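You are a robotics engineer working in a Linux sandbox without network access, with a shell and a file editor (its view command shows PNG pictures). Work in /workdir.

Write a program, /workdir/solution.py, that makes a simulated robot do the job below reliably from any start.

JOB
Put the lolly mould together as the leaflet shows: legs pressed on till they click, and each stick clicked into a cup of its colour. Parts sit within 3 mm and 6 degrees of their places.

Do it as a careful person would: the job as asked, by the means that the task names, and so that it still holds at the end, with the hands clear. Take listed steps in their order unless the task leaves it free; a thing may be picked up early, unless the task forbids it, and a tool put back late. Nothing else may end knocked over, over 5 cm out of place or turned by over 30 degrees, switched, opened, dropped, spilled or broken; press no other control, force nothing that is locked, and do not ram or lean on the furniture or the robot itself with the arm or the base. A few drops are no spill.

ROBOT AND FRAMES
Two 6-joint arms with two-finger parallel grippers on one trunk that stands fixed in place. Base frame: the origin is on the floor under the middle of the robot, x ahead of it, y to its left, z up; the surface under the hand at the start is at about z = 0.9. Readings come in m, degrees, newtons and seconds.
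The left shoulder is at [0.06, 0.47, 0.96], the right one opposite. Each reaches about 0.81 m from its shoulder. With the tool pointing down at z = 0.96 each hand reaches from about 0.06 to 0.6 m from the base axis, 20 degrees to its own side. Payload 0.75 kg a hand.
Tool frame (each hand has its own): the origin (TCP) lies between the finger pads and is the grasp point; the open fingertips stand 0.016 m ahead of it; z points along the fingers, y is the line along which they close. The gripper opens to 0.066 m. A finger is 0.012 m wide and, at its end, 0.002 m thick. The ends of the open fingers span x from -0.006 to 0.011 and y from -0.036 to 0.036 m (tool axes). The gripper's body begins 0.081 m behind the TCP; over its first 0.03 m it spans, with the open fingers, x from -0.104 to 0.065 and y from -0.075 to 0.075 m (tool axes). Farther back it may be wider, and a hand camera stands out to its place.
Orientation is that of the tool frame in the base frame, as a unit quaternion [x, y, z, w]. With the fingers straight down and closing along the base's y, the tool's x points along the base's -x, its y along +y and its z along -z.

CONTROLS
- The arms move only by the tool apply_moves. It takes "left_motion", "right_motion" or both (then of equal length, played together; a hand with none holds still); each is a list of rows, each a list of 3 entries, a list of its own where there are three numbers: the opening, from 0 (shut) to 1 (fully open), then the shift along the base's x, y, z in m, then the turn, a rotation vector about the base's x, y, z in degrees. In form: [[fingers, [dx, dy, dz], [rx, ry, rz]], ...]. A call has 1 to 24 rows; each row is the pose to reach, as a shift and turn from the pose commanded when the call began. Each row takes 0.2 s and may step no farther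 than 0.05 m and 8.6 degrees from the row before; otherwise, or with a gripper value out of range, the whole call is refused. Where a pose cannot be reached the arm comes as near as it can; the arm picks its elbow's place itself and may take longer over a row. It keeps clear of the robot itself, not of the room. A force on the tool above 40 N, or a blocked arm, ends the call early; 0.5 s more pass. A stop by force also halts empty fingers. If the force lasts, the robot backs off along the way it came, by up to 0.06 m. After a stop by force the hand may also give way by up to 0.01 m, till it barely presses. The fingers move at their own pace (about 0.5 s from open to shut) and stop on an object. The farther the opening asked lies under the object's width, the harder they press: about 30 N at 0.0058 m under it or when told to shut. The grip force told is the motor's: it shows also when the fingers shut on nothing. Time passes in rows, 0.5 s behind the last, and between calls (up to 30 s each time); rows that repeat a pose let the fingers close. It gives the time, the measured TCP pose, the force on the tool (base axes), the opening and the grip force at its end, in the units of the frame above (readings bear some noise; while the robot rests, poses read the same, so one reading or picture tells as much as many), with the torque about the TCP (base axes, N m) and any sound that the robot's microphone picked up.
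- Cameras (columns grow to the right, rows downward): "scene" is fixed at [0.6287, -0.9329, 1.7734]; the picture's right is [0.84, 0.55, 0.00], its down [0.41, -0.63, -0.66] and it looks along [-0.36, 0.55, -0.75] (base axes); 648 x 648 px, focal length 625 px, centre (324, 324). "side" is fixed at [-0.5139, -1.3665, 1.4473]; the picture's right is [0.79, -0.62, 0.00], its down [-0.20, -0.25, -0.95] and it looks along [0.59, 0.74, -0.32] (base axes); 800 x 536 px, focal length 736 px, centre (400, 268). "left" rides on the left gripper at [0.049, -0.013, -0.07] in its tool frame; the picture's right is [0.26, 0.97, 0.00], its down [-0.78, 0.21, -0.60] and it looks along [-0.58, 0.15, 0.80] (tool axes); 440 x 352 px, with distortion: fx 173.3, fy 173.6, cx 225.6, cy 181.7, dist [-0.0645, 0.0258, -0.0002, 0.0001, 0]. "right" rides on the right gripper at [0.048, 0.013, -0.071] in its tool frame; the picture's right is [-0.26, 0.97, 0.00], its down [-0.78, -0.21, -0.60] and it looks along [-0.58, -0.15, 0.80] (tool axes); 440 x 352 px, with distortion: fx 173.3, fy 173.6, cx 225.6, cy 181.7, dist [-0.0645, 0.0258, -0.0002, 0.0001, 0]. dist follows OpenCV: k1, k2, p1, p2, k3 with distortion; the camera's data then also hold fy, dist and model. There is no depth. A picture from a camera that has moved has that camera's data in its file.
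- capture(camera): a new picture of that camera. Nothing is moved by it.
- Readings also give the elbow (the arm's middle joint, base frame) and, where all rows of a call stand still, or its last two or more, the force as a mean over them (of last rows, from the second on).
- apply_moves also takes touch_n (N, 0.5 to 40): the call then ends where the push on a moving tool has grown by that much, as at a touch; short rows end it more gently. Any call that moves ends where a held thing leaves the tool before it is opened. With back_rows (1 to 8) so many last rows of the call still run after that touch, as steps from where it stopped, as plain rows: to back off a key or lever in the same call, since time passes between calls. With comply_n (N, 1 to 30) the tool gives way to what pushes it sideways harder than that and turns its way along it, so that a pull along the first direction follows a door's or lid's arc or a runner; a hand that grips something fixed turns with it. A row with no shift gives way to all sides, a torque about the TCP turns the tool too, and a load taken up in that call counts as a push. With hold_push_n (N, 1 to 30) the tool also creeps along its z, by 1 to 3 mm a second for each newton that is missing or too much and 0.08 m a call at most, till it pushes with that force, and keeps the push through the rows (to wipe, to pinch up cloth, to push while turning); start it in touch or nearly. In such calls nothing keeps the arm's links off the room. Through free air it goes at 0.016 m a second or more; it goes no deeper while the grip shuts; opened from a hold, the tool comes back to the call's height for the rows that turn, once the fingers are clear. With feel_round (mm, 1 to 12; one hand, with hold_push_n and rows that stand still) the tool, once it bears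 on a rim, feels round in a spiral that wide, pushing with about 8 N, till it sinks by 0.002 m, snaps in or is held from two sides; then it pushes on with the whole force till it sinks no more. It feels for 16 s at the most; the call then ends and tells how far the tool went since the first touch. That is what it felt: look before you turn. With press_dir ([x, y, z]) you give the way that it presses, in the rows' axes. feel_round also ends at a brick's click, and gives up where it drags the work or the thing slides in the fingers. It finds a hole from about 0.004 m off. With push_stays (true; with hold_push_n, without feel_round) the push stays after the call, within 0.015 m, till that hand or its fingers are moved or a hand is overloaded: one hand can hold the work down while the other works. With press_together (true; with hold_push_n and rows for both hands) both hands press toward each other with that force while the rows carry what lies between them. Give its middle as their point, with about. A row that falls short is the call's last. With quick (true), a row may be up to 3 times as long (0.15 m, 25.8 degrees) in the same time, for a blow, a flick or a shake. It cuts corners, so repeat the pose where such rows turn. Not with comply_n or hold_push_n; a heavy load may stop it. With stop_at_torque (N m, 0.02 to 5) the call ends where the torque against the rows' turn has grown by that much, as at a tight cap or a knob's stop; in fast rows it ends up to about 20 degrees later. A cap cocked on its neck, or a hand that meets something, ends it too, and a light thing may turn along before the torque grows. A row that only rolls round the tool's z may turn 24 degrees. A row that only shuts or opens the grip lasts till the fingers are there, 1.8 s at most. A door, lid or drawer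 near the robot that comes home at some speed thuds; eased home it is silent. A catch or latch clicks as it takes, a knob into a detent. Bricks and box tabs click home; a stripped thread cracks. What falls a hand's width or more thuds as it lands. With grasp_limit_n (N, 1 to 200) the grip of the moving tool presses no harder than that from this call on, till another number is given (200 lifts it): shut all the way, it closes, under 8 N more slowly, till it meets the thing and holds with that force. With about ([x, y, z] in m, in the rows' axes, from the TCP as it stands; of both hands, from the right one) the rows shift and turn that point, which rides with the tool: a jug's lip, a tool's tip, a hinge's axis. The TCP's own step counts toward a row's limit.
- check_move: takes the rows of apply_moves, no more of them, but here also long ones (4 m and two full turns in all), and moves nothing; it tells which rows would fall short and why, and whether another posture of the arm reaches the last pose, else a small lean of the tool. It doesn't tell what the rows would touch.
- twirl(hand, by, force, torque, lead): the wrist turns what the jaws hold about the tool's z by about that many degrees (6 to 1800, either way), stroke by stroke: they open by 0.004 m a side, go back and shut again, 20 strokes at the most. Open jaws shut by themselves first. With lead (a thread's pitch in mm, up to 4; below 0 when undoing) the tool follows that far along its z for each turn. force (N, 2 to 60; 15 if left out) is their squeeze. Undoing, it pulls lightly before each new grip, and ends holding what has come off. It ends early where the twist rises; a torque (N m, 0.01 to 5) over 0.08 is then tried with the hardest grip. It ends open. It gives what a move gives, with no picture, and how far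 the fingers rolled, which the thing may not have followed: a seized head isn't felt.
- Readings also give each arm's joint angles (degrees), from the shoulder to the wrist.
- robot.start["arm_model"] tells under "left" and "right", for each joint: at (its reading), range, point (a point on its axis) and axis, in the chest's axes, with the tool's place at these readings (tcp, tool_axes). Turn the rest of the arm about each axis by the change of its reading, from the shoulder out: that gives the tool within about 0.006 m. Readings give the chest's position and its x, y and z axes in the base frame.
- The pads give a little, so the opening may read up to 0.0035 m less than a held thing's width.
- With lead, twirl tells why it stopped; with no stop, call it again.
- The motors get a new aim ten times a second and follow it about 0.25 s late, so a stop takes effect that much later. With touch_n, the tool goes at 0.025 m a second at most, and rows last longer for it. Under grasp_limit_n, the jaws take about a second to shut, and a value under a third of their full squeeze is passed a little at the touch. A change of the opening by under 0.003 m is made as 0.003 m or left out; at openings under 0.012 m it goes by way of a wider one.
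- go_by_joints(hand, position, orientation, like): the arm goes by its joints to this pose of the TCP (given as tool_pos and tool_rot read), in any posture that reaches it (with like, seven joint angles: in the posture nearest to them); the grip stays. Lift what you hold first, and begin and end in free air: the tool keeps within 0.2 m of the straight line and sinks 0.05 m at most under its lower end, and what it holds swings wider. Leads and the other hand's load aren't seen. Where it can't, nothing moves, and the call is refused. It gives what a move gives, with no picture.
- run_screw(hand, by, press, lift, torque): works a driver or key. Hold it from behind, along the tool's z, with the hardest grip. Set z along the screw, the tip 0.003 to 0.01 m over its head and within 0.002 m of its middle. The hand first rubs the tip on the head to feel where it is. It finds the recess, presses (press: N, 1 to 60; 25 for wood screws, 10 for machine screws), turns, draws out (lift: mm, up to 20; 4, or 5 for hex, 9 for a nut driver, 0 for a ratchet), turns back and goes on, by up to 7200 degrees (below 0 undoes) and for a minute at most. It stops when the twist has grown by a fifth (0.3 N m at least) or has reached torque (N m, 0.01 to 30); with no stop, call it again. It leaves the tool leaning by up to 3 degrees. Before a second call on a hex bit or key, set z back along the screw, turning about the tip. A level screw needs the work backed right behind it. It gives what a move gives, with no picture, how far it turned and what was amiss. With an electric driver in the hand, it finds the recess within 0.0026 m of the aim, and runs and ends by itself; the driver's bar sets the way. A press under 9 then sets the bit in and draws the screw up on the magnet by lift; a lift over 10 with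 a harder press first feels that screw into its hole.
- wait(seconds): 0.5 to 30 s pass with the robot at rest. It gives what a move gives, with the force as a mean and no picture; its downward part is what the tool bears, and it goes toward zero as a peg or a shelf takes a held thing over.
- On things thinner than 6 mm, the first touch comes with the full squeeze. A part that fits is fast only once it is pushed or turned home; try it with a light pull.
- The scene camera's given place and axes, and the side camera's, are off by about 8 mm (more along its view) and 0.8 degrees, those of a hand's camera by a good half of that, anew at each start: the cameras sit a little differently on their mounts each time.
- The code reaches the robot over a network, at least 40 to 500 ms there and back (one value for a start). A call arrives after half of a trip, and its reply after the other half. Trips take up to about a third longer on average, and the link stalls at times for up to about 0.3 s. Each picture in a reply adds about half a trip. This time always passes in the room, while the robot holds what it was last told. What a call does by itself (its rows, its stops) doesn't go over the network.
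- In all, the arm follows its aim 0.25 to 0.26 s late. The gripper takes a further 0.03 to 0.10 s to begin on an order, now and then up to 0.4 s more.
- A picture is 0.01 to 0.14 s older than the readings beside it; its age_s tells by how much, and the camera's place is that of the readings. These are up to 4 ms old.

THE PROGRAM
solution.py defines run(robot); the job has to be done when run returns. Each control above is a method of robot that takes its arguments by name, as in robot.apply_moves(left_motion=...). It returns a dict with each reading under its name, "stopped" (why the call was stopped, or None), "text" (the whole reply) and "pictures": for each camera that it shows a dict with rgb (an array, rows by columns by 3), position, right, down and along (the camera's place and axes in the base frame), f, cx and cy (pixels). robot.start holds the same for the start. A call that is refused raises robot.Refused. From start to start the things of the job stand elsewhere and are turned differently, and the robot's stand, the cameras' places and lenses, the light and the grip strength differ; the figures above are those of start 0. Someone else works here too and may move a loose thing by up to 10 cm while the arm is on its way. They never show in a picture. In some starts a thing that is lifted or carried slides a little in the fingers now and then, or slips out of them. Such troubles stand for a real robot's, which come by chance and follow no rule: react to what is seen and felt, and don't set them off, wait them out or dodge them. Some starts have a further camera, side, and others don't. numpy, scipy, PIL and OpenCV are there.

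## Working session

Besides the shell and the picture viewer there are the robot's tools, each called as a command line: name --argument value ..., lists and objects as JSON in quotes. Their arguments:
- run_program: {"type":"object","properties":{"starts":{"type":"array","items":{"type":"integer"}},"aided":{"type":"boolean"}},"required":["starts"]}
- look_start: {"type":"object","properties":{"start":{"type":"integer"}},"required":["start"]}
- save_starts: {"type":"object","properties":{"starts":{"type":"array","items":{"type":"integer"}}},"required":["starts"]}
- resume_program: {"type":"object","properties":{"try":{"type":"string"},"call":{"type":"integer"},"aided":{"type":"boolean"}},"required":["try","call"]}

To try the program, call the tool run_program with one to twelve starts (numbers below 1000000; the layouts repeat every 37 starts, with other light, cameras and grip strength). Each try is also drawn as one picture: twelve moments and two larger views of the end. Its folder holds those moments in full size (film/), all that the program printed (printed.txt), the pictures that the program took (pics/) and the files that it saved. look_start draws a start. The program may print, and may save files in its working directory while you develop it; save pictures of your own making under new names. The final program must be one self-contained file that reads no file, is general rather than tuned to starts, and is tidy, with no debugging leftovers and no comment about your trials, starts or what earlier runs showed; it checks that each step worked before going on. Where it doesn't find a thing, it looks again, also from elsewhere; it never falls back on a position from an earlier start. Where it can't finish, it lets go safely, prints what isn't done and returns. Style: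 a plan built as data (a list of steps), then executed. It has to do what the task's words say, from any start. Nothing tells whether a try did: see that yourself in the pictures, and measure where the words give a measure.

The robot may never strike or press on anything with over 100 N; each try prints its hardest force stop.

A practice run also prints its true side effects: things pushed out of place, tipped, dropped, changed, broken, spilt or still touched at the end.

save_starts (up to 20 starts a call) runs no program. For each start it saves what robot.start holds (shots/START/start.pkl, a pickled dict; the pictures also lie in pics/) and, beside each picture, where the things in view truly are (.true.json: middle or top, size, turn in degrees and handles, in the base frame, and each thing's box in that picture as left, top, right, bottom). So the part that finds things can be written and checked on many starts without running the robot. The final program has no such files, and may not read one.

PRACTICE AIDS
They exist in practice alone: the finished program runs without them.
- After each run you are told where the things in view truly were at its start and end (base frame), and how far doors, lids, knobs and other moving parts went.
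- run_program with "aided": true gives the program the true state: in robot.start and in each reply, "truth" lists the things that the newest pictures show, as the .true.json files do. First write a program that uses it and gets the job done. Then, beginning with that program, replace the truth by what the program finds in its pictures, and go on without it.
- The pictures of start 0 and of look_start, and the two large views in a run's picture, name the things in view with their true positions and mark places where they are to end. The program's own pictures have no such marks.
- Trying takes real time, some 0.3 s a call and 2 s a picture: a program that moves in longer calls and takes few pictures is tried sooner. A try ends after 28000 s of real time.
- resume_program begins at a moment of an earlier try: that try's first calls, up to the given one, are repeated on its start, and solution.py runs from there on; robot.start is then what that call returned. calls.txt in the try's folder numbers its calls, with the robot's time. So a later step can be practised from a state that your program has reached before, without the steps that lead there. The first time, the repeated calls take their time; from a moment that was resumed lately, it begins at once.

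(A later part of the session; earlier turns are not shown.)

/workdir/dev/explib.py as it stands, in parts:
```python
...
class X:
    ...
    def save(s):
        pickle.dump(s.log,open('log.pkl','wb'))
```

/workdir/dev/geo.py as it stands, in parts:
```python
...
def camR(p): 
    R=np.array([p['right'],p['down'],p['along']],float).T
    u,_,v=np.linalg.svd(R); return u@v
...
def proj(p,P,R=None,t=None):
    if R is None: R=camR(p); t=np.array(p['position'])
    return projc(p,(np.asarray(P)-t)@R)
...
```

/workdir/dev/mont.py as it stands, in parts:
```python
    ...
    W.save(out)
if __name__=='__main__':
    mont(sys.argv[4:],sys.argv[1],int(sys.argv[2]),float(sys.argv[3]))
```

View /workdir/v/a.png

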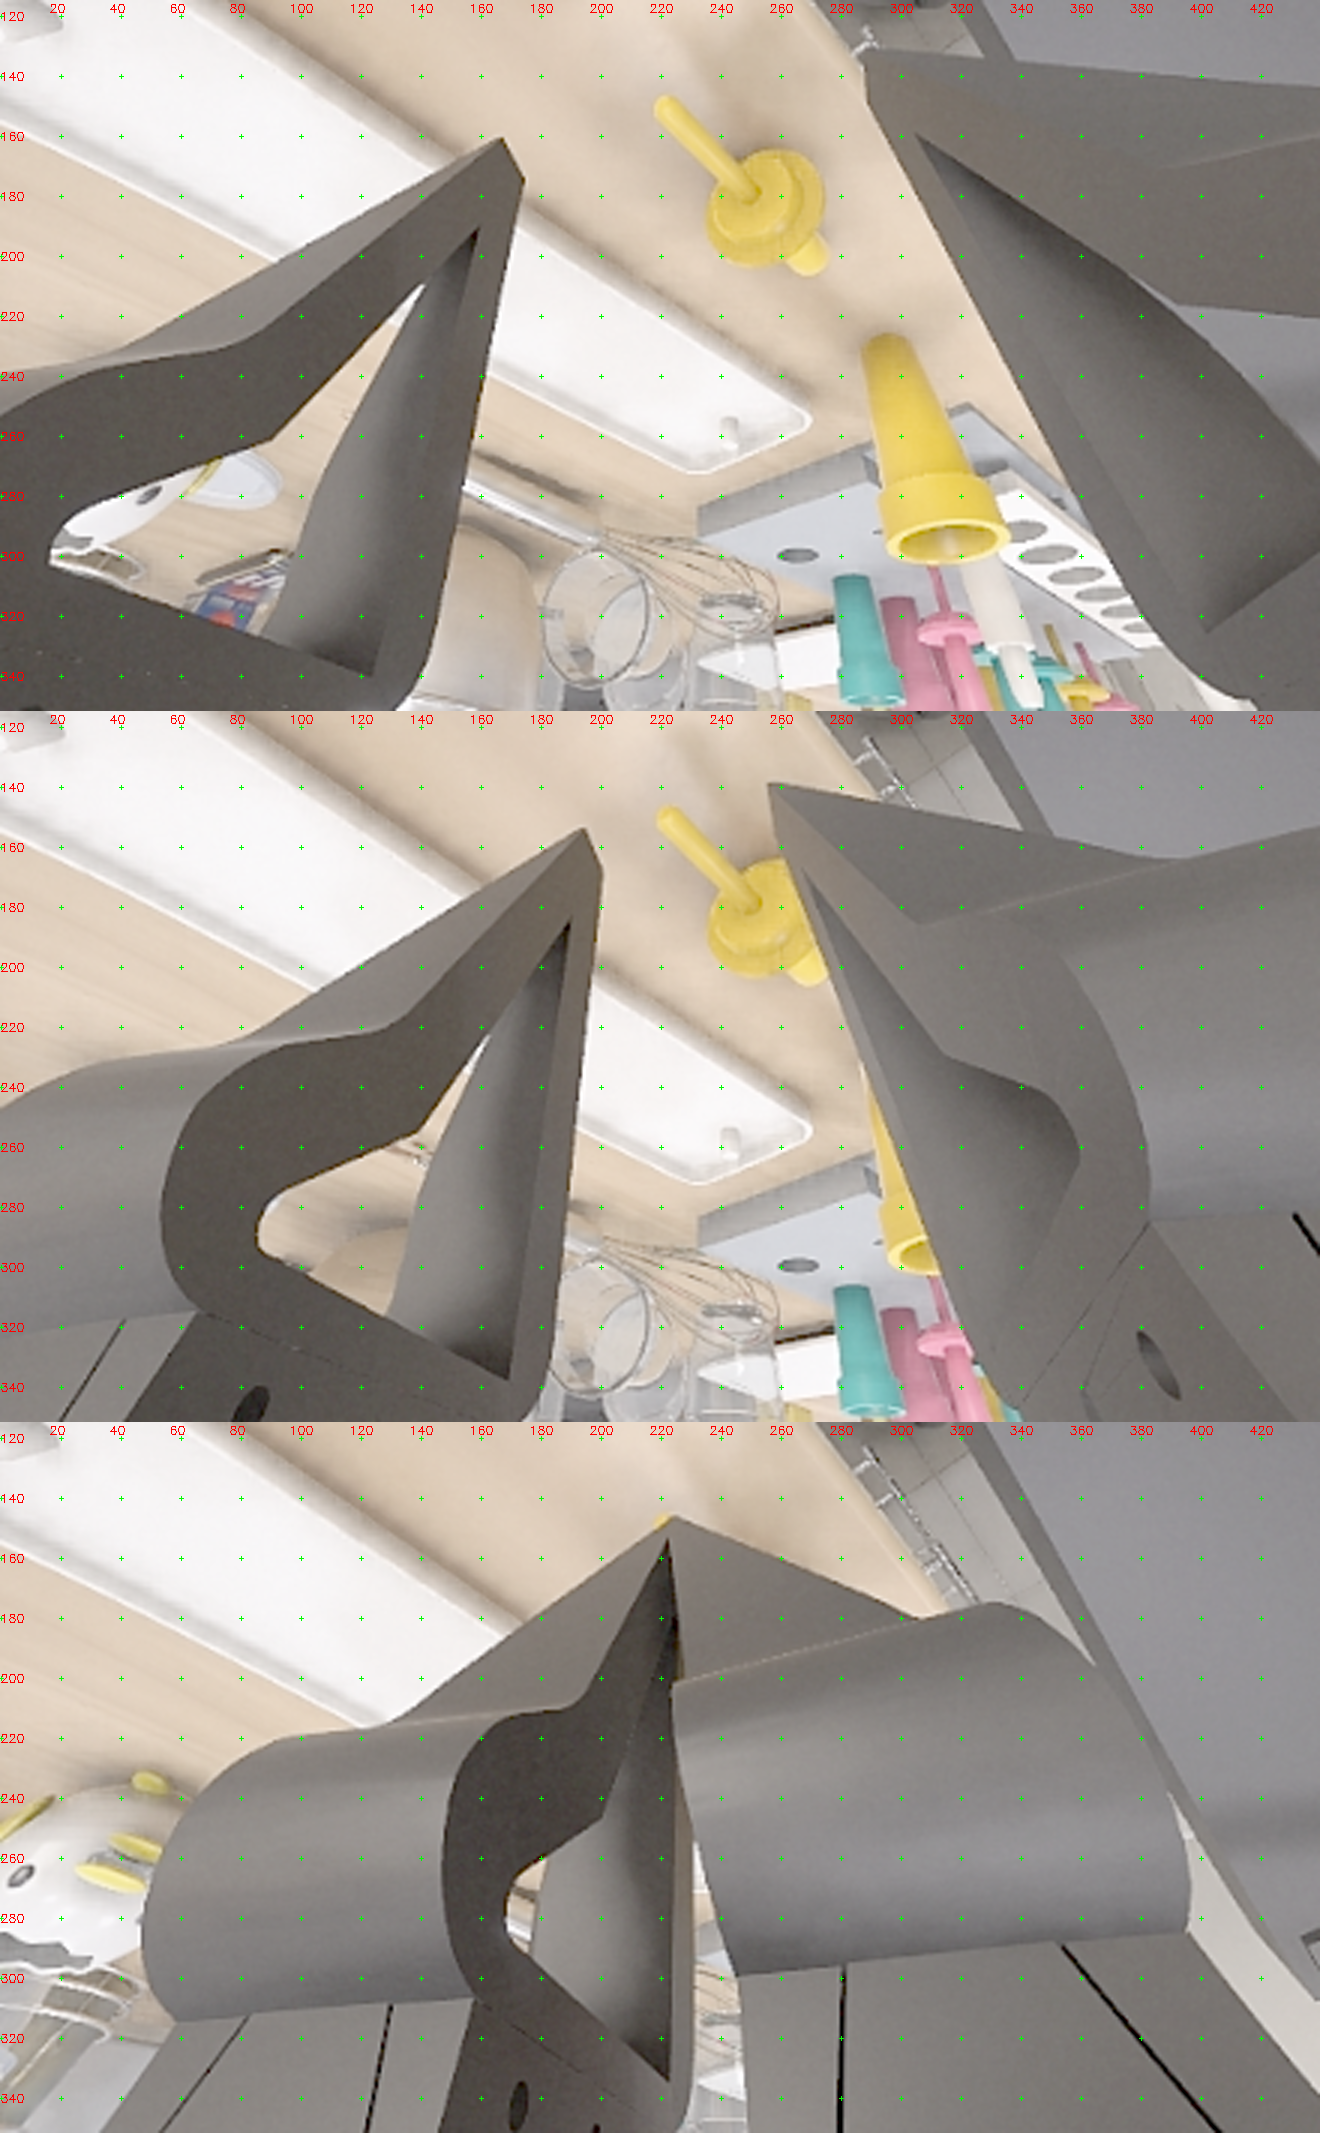

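```bash
cd /workdir/dev; python3 -c "
from geo import *
import cv2
L=pickle.load(open('../runs/003_start0/log.pkl','rb'))
e=[e for e in L if e['tag']=='cap right e'][0]; p=e['pictures']['right']
Rt=Rot.from_quat(e['state']['right_tool_rot']).as_matrix()
R=Rt.T@camR(p)
O,H,S=.0661,.033,0.
F={'tip+':[(-1,O,166.7,160.5),(-1,H,194,153.7),(-1,S,223,146.5),(1,O,287.5,131),(1,H,255.5,138.7)],
'tip-':[(-1,O,174.3,174.3),(-1,H,200.5,168),(1,O,288.7,148)],
'apex':[(-1,O,159,190),(-1,H,189.5,184.5),(-1,S,222,180),(1,O,304.5,158.5)],
'cav':[(-1,O,124,340),(-1,H,169.5,338),(-1,S,222.5,335),(1,O,402,326)],
'kink':[(-1,O,82,229),(-1,H,131,219),(-1,S,193,209),(1,O,390,170),(1,H,306,185),(1,S,224,202)],
'okink':[(-1,S,128,216),(1,S,308,180),(1,H,393,164),(-1,H,80,225)],
'bulge_in':[(-1,H,66,315),(-1,S,158,307),(1,H,383,285),(1,S,245,299)],
'bulge_out':[(-1,S,60,314),(1,S,394,284)],
'hole':[(-1,O,90,261),(-1,H,140,255),(-1,S,200,246),(1,O,392,215),(1,H,314,230)],
'base':[(-1,O,143,332),(-1,H,184,330),(1,O,393,335)],
}
ks=list(F)
def res(x):
    t=np.array([.0478,x[0],-.0722]); o=[]
    for i,k in enumerate(ks):
        P=x[1+3*i:4+3*i]
        for s,g,u,v in F[k]: o+=list(proj(p,[P[0],s*(g/2+P[1]),P[2]],R,t)-[u,v])
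    return o
s=least_squares(res,np.r_[.0125,np.tile([0.01,0.005,-0.02],len(ks))],x_scale=.01)
print('cam y',s.x[0]); 
for i,k in enumerate(ks): print(k,(s.x[1+3*i:4+3*i]*1000).round(1))
print(np.round(s.fun,1))
"
cd ..; python3 -c "
from PIL import Image
W=Image.new('RGB',(1500,900))
W.paste(Image.open('shots/4/pics/000_side.png').crop((150,60,650,300)).resize((1000,480),Image.BICUBIC).point(lambda v:int(255*(v/255)**.6)),(0,0))
W.paste(Image.open('shots/7/pics/000_scene.png').crop((370,150,530,330)).resize((480,540),Image.BICUBIC).point(lambda v:int(255*(v/255)**.6)),(1000,0))
W.paste(Image.open('shots/0/pics/000_scene.png').crop((370,60,520,220)).resize((390,416),Image.BICUBIC).point(lambda v:int(255*(v/255)**.6)),(0,480))
W.paste(Image.open('shots/4/pics/000_scene.png').crop((260,30,410,190)).resize((390,416),Image.BICUBIC).point(lambda v:int(255*(v/255)**.6)),(400,480))
W.save('v/a.png')"
```

```text
cam y 0.01049273725871389
tip+ [10.1  0.1 11.3]
tip- [ 1.3 -0.6 10.1]
apex [ 2.3  2.9 -5.2]
cav [-14.4   6.5 -59.9]
kink [ 22.1   4.1 -44. ]
okink [ 21.8  22.6 -42.1]
bulge_in [ 22.1   6.5 -63.6]
bulge_out [ 21.8  24.5 -63.4]
hole [ 12.9   5.  -48.1]
base [-30.9  10.9 -56.7]
[  0.1  -0.    0.7  -0.2   1.4  -0.3   1.4  -0.2   0.6  -0.2  -0.2  -0.1   0.7  -0.    0.4  -0.1   0.9   1.    0.7  -0.1   0.7  -2.6   2.5   0.7   0.4   1.1   2.1   0.2   1.2   0.1   2.3  -2.3  -4.
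   0.7  -0.1   0.8  -0.3  -0.9  -2.7  -0.3  -2.5   1.5   3.2  -0.5   0.1   0.1   1.8   0.1  -2.9  -0.2  -2.2   0.8  -0.6   1.   -0.2   0.3  -1.2  -1.    0.8   0.4   0.3   2.2  -0.2  -1.7   0.3   1.1
   1.5  -0.    0.6   0.6   1.5  -0.4  -0.4  -1.6   0.9   7.7  -1.6   7.5  -1.4 -11.1]
```

View /workdir/v/a.png

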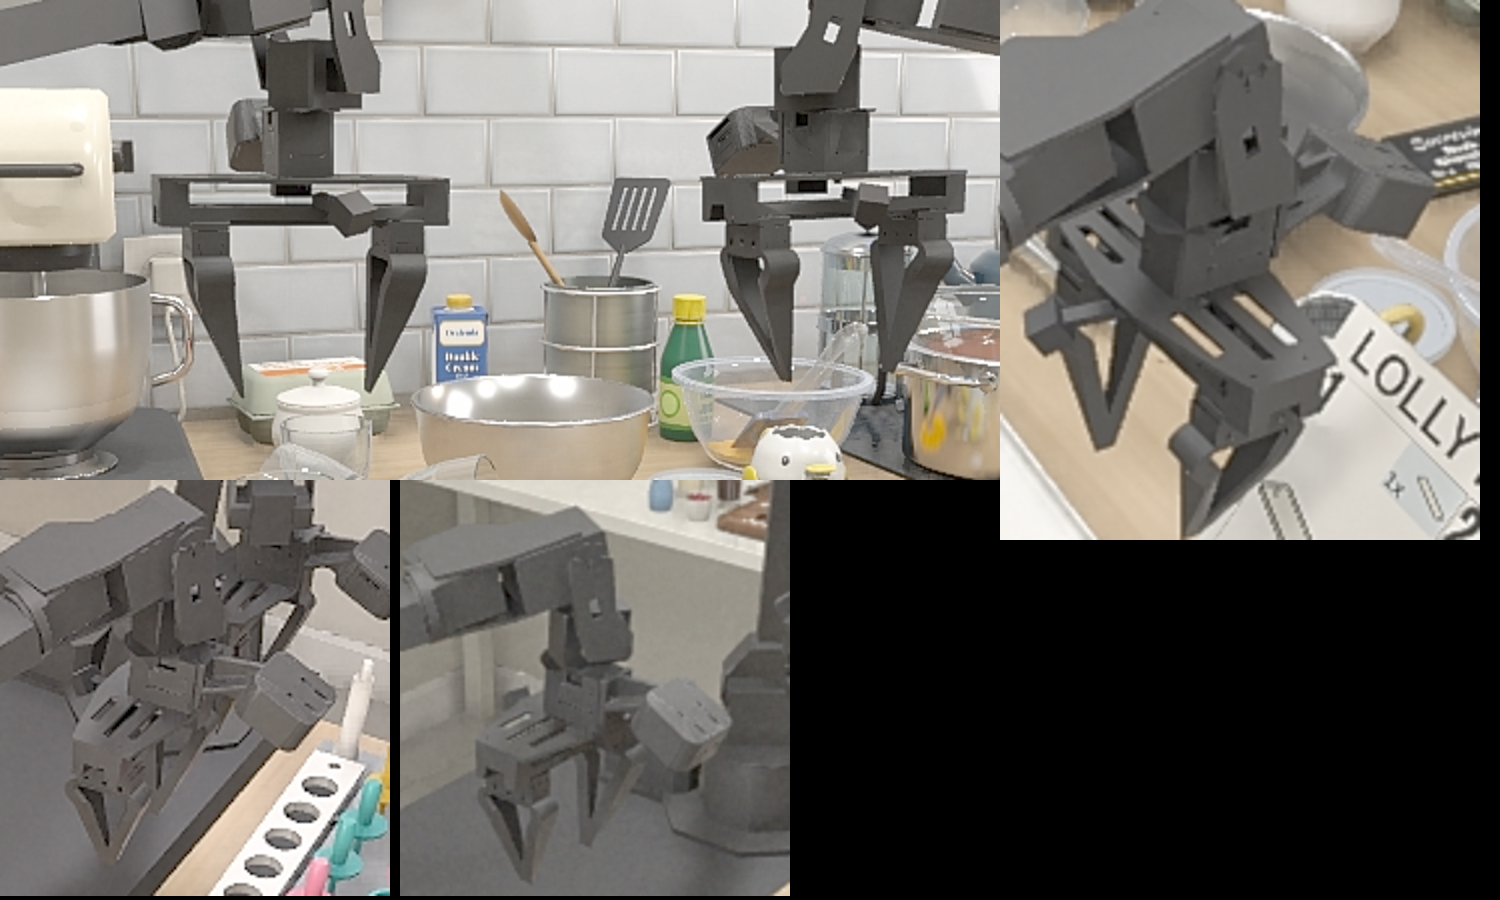

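```bash
mkdir -p /workdir/dev/src && cd /workdir/dev && cat > src/a_base.py <<'EOF'
"""Puts the lolly mould together: two legs, the holder bar, six cups, six sticks.

Everything is located by fitting the parts' outlines to the hand cameras' pictures. One filter
holds the parts' poses together with the errors of the arms and cameras. Parts that the right hand
cannot reach are brought to it by the left hand.
"""
import cv2
import numpy as np
from scipy.spatial import ConvexHull
from scipy.spatial.transform import Rotation

MM = 1e-3
DEG = np.pi / 180
TABLE = 0.9
UP = np.array([0.0, 0.0, 1.0])
HANDS = ("left", "right")


class Failed(Exception):
    """A step did not work out; the text says why."""


# ---------------------------------------------------------------- poses (4 x 4 matrices)

def pose(R=np.eye(3), t=(0, 0, 0)):
    T = np.eye(4)
    T[:3, :3] = R
    T[:3, 3] = t
    return T


def rot(vector):
    return cv2.Rodrigues(np.asarray(vector, float).reshape(3, 1))[0]


def rotvec(R):
    return Rotation.from_matrix(R[:3, :3]).as_rotvec()


def at(x=0.0, y=0.0, z=0.0, yaw=0.0):
    return pose(rot([0, 0, yaw]), (x, y, z))


def shifted(T, shift):
    return pose(T[:3, :3], T[:3, 3] + shift)


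def inverse(T):
    return pose(T[:3, :3].T, -T[:3, :3].T @ T[:3, 3])


def carry(T, points):
    return np.asarray(points) @ T[:3, :3].T + T[:3, 3]


def nudge(T, d):
    """T turned by d[:3] and shifted by d[3:], both in its own axes."""
    return T @ pose(rot(d[:3]), d[3:])


def unit(v):
    return v / np.maximum(np.linalg.norm(v, axis=-1, keepdims=True), 1e-12)


def adjoint(T):
    """Maps a small motion in T's own axes to one about the base frame's origin."""
    R = T[:3, :3]
    return np.block([[R, np.zeros((3, 3))], [np.cross(T[:3, 3], R.T).T, R]])


def turn_onto(a, b):
    """The shortest rotation that takes direction a to direction b."""
    axis = np.cross(a, b)
    return rot(unit(axis) * np.arctan2(np.linalg.norm(axis), a @ b))


def angle_between(a, b):
    return np.arctan2(np.linalg.norm(np.cross(a, b)), a @ b)


def yaw_of(T):
    return np.arctan2(T[1, 0], T[0, 0])


def blend(A, B, s):
    """The pose that lies the share s of the way from A to B."""
    turn = rotvec(B[:3, :3] @ A[:3, :3].T)
    return pose(rot(turn * s) @ A[:3, :3], A[:3, 3] + s * (B[:3, 3] - A[:3, 3]))

EOF
cat > src/b_shapes.py <<'EOF'

# ---------------------------------------------------------------- shapes
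# outline(eye, step) gives the edge points seen from eye, with tangents and outward directions;
# hides(eye, points, grow) tells which lines of sight pass through the shape;
# distance(points) is the distance from its surface. All in the owner's frame.

class Lathe:
    """A solid of revolution; the profile (r, z in mm) runs from the bottom's middle to the top's."""

    def __init__(self, profile, centre=(0, 0), look=None):
        self.profile = np.array(profile, float) * MM
        self.centre = np.array([centre[0], centre[1], 0.0]) * MM
        self.look = look
        self.runs = np.diff(self.profile, axis=0)
        self.normals = unit(np.stack([self.runs[:, 1], -self.runs[:, 0]], 1))

    def outline(self, eye, step):
        eye = eye - self.centre
        reach, heading = np.hypot(eye[0], eye[1]) + 1e-9, np.arctan2(eye[1], eye[0])
        rows = []
        for i, ((r, z), run, (nr, nz)) in enumerate(zip(self.profile, self.runs, self.normals)):
            length = np.hypot(*run)
            cosine = (r * nr - nz * (eye[2] - z)) / (nr * reach) if abs(nr) > 1e-6 else 2.0
            if abs(cosine) < 1 and length > 0.7 * step:
                count = max(1, int(length / step))
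                s = (np.arange(count) + 0.5) / count
                for side in (-1, 1):
                    a = heading + side * np.arccos(cosine)
                    out = np.array([np.cos(a), np.sin(a), 0.0])
                    P = np.outer(r + s * run[0], out) + np.outer(z + s * run[1], UP)
                    rows.append(np.hstack([P, np.tile(np.r_[unit(run[0] * out + run[1] * UP), nr * out + nz * UP], (count, 1))]))
            before = self.normals[i - 1]
            if i and before[0] * nz - before[1] * nr > 1e-6:
                a = np.linspace(0, 2 * np.pi, max(10, int(2 * np.pi * r / step)), endpoint=False)
                out = np.stack([np.cos(a + heading), np.sin(a + heading), 0 * a], 1)
                facing = [n[0] * (reach * np.cos(a) - r) + n[1] * (eye[2] - z) > 0 for n in (before, (nr, nz))]
                ring = np.hstack([r * out + z * UP, np.cross(UP, out), (before[0] + nr) * out + (before[1] + nz) * UP])
                rows.append(ring[facing[0] != facing[1]])
        rows = np.vstack(rows) if rows else np.zeros((0, 9))
        rows[:, :3] += self.centre
        return rows

    def hides(self, eye, points, grow):
        eye = eye - self.centre
        ray = points - self.centre - eye
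        rise = np.where(np.abs(ray[:, 2]) < 1e-9, 1e-9, ray[:, 2])
        hidden = np.zeros(len(points), bool)
        for (r, z), (dr, dz) in zip(self.profile, self.runs):
            if dz + 2 * min(grow, 0) <= 0:
                continue
            ends = np.array([z - grow - eye[2], z + dz + grow - eye[2]])[:, None] / rise
            first, last = np.maximum(ends.min(0), 0), np.minimum(ends.max(0), 1 - 3 * max(grow, 0) / np.linalg.norm(ray, axis=1))
            r0, r1 = r + grow + dr / dz * (eye[2] - z), dr / dz * rise
            a = ray[:, 0] ** 2 + ray[:, 1] ** 2 - r1 ** 2
            b = ray[:, :2] @ eye[:2] - r0 * r1
            t = np.stack([first, last, np.clip(-b / np.where(a > 1e-12, a, 1e-12), first, last)])
            hidden |= (first < last) & ((a * t * t + 2 * b * t + eye[:2] @ eye[:2] - r0 * r0).min(0) < 0)
        return hidden

    def distance(self, points):
        local = points - self.centre
        rz = np.stack([np.hypot(local[..., 0], local[..., 1]), local[..., 2]], -1)[..., None, :] - self.profile[:-1]
        s = np.clip((rz * self.runs).sum(-1) / (self.runs ** 2).sum(-1), 0, 1)
        gap = np.linalg.norm(rz - s[..., None] * self.runs, axis=-1).min(-1)
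        radius = np.interp(local[..., 2], self.profile[:, 1] + np.arange(len(self.profile)) * 1e-9, self.profile[:, 0])
        return np.where(rz[..., 0, 0] < radius, -gap, gap)


class Block:
    """The convex hull of some corners (mm). It hides things and is in the way, but has no outline."""
    look = None

    def __init__(self, corners):
        self.corners = np.array(corners, float) * MM
        self.planes = np.unique(ConvexHull(self.corners).equations.round(6), axis=0)

    def outline(self, eye, step):
        return np.zeros((0, 9))

    def hides(self, eye, points, grow):
        start = self.planes[:, :3] @ eye + self.planes[:, 3] - grow
        rate = (points - eye) @ self.planes[:, :3].T
        t = -start / np.where(np.abs(rate) < 1e-12, 1e-12, rate)
        enter = np.where(rate < 0, t, 0).max(1)
        leave = np.where(rate < 0, 1, t).min(1)
        return enter < np.minimum(leave, 1 - 3 * max(grow, 0) / np.linalg.norm(points - eye, axis=1))

    def distance(self, points):
        return (points @ self.planes[:, :3].T + self.planes[:, 3]).max(-1)


class Edge:
    """A line (corners in mm) round a level face, which lies to its left.

    seen: "always"; "far" where the wall below it faces away; "near" where that wall faces the eye.
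    """

    def __init__(self, corners, look, seen="always", closed=True):
        corners = np.array(corners, float) * MM
        self.corners = np.vstack([corners, corners[:1]]) if closed else corners
        self.look, self.seen = look, seen
        self.runs = np.diff(self.corners, axis=0)
        self.marks = np.r_[0, np.cumsum(np.linalg.norm(self.runs, axis=1))]

    def outline(self, eye, step):
        count = max(8, int(self.marks[-1] / step))
        s = (np.arange(count) + 0.5) / count * self.marks[-1]
        i = np.searchsorted(self.marks, s) - 1
        along = unit(self.runs[i])
        P = self.corners[i] + along * (s - self.marks[i])[:, None]
        out = np.cross(along, UP)
        near = ((eye - P) * out).sum(1) > 0
        keep = {"always": near | True, "far": ~near, "near": near}[self.seen]
        return np.hstack([P, along, out])[keep]

    def hides(self, eye, points, grow):
        return np.zeros(len(points), bool)

    def distance(self, points):
        return np.full(points.shape[:-1], 1.0)


def box(xs, ys, zs):
    return Block([(x, y, z) for x in xs for y in ys for z in zs])


def rectangle(xs, ys, z):
    return [(xs[0], ys[0], z), (xs[1], ys[0], z), (xs[1], ys[1], z), (xs[0], ys[1], z)]


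def rounded(half_x, half_y, radius, z):
    return [(sx * (half_x - radius) + radius * np.cos(a), sy * (half_y - radius) + radius * np.sin(a), z)
            for k, (sx, sy) in enumerate([(1, 1), (-1, 1), (-1, -1), (1, -1)])
            for a in np.linspace(k, k + 1, 7) * np.pi / 2]


def hole(x, y, z, radius):
    return [(x + radius * np.cos(a), y - radius * np.sin(a), z) for a in np.linspace(0, 2 * np.pi, 36, endpoint=False)]

EOF
cat > t_top.py <<'EOF'
exec(open('src/a_base.py').read())
from geo import *
import sys
L=pickle.load(open('../runs/003_start0/log.pkl','rb'))
cap={e['tag']:e for e in L if e['tag'].startswith('cap')}
def pic(tag): e=cap['cap '+tag]; return e['pictures'][tag.split()[0]]
def fitcam(p,P,uv):
    R0=camR(p); t0=np.array(p['position'])
    f=lambda x:(proj(p,P,rot(x[:3])@R0,t0+x[3:])-uv).ravel()
    s=least_squares(f,np.zeros(6)); print('rot',np.degrees(s.x[:3]).round(2),'t',(s.x[3:]*1e3).round(1),'res',np.abs(s.fun).max().round(2))
    return rot(s.x[:3])@R0,t0+s.x[3:]
def top(p,R,t,W,z,xs,ys,s):
    X,Y=np.meshgrid(np.arange(xs[0],xs[1],1/s),np.arange(ys[1],ys[0],-1/s))
    P=carry(W,np.stack([X*MM,Y*MM,0*X+z*MM],-1))
    uv=proj(p,P,R,t).astype(np.float32)
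    im=cv2.remap(p['rgb'],uv[...,0],uv[...,1],cv2.INTER_CUBIC)[...,::-1].copy()
    for x in range(-(-xs[0]//20)*20,xs[1],20):
        for y in range(-(-ys[0]//20)*20,ys[1],20): cv2.drawMarker(im,(int((x-xs[0])*s),int((ys[1]-y)*s)),(0,0,255),cv2.MARKER_CROSS,5,1)
        if x%40==0: cv2.putText(im,str(x),(int((x-xs[0])*s)-12,12),0,0.4,(255,0,0),1)
    for y in range(-(-ys[0]//20)*20,ys[1],20): cv2.putText(im,str(y),(0,int((ys[1]-y)*s)+4),0,0.4,(255,0,0),1)
    return im
if __name__=='__main__':
    W=at(0.297,0.175,0.9,-88*DEG)
    p=pic('left a')
    R,t=fitcam(p,carry(W,np.array([[161,-24,24],[161,24,24],[-161,-24,24],[-161,24,24]])*MM),np.array([[197,143],[213,226],[689,251],[657,314]])/2-.25)
    a=top(p,R,t,W,24,(-230,230),(-50,170),3.2); b=top(p,R,t,W,6,(-230,230),(-60,50),3.2)
    p=pic('left b')
    R,t=fitcam(p,carry(W,np.array([[161,-24,24],[161,24,24],[-161,-24,24],[-161,24,24]])*MM),np.array([[1047-880,117],[1051-880,213],[1579-880,246],[1552-880,317]])/2-.25)
    c=top(p,R,t,W,24,(-230,230),(-50,170),3.2)
    cv2.imwrite('../v/a.png',np.vstack([a,b,c]))
EOF
python3 t_top.py
```

```text
rot [-1.15  3.02 -1.68] t [23.2  0.7 11.2] res 0.64
rot [-0.12 -1.79 -0.72] t [ 3.7 -2.4  1.9] res 0.06
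```

View /workdir/v/a.png

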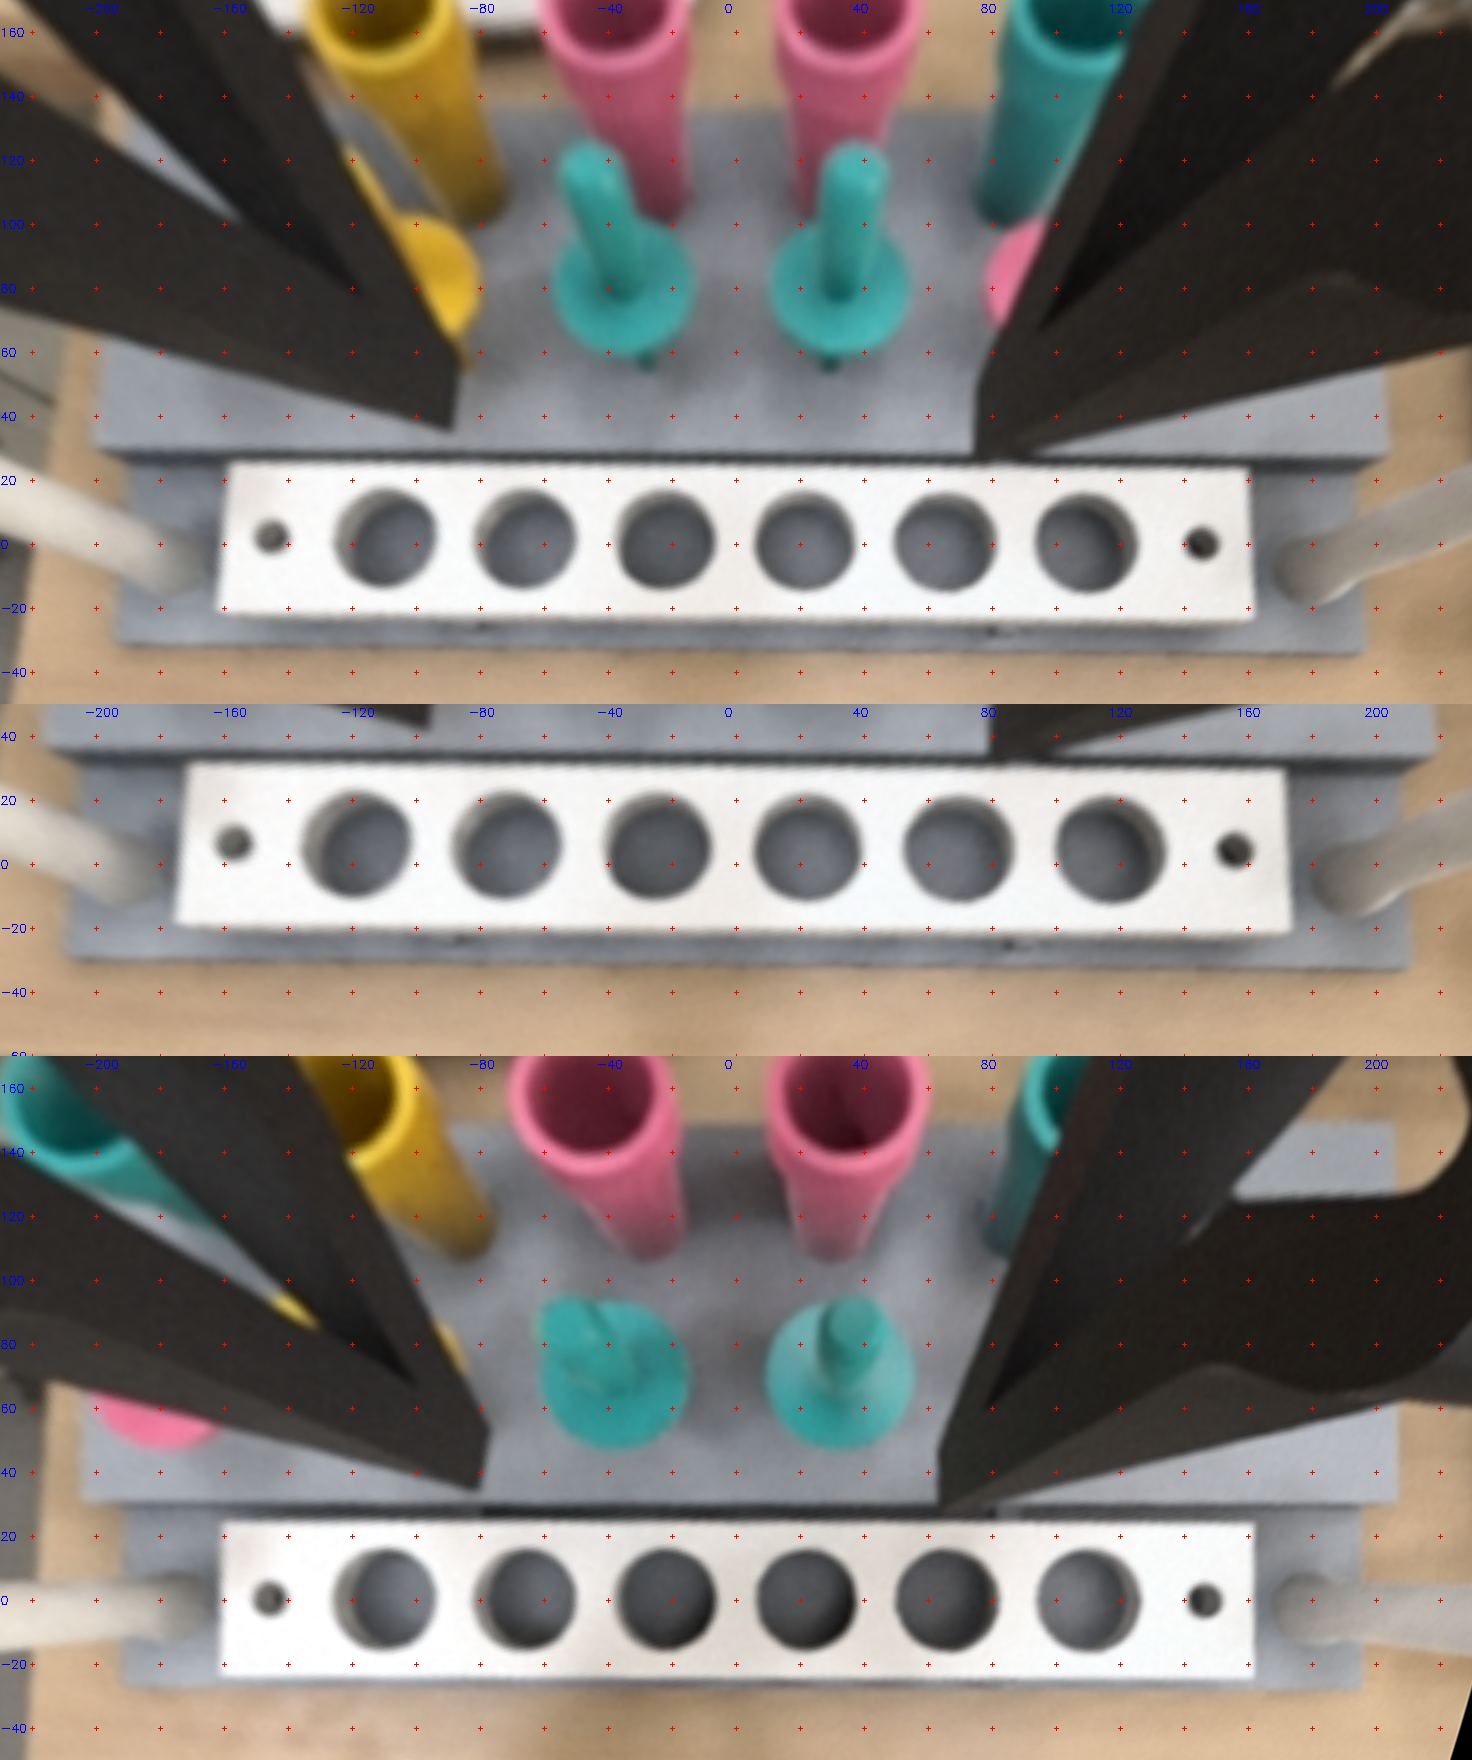

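```bash
cd /workdir/dev; python3 -c "
from geo import *
import cv2
tiles=[]
for s in [0,8,9,3,13,18,21,25,27,31,33,36]:
    d=pickle.load(open(f'../shots/{s}/start.pkl','rb'))
    row=[]
    for c in ['left']:
        im=d['pictures'][c]['rgb']
        f=cv2.GaussianBlur(im.astype(np.float32),(0,0),0.8)[:240]
        hsv=cv2.cvtColor(f/255,cv2.COLOR_RGB2HSV); m=hsv[...,2]>0.25
        a=np.radians(hsv[...,0]); x=hsv[...,1]*np.cos(a); y=hsv[...,1]*np.sin(a)
        H=np.histogram2d(-y[m],x[m],bins=120,range=[[-1,1],[-1,1]])[0]
        H=cv2.resize((np.clip(np.log1p(H)/4,0,1)*255).astype(np.uint8),(240,240),interpolation=0)
        H=cv2.cvtColor(H,cv2.COLOR_GRAY2BGR)
        for r in(30,60,90,120): cv2.circle(H,(120,120),r,(0,90,0),1)
        row+=[cv2.resize(im[:240,:,::-1],(330,180)).copy(),H]
    t=np.zeros((240,570,3),np.uint8); t[:180,:330]=row[0]; t[:,330:]=row[1]; tiles.append(t)
cv2.imwrite('../v/a.png',np.vstack([np.hstack(tiles[i:i+3]) for i in range(0,12,3)]))
"
```

```text
(no output)
```

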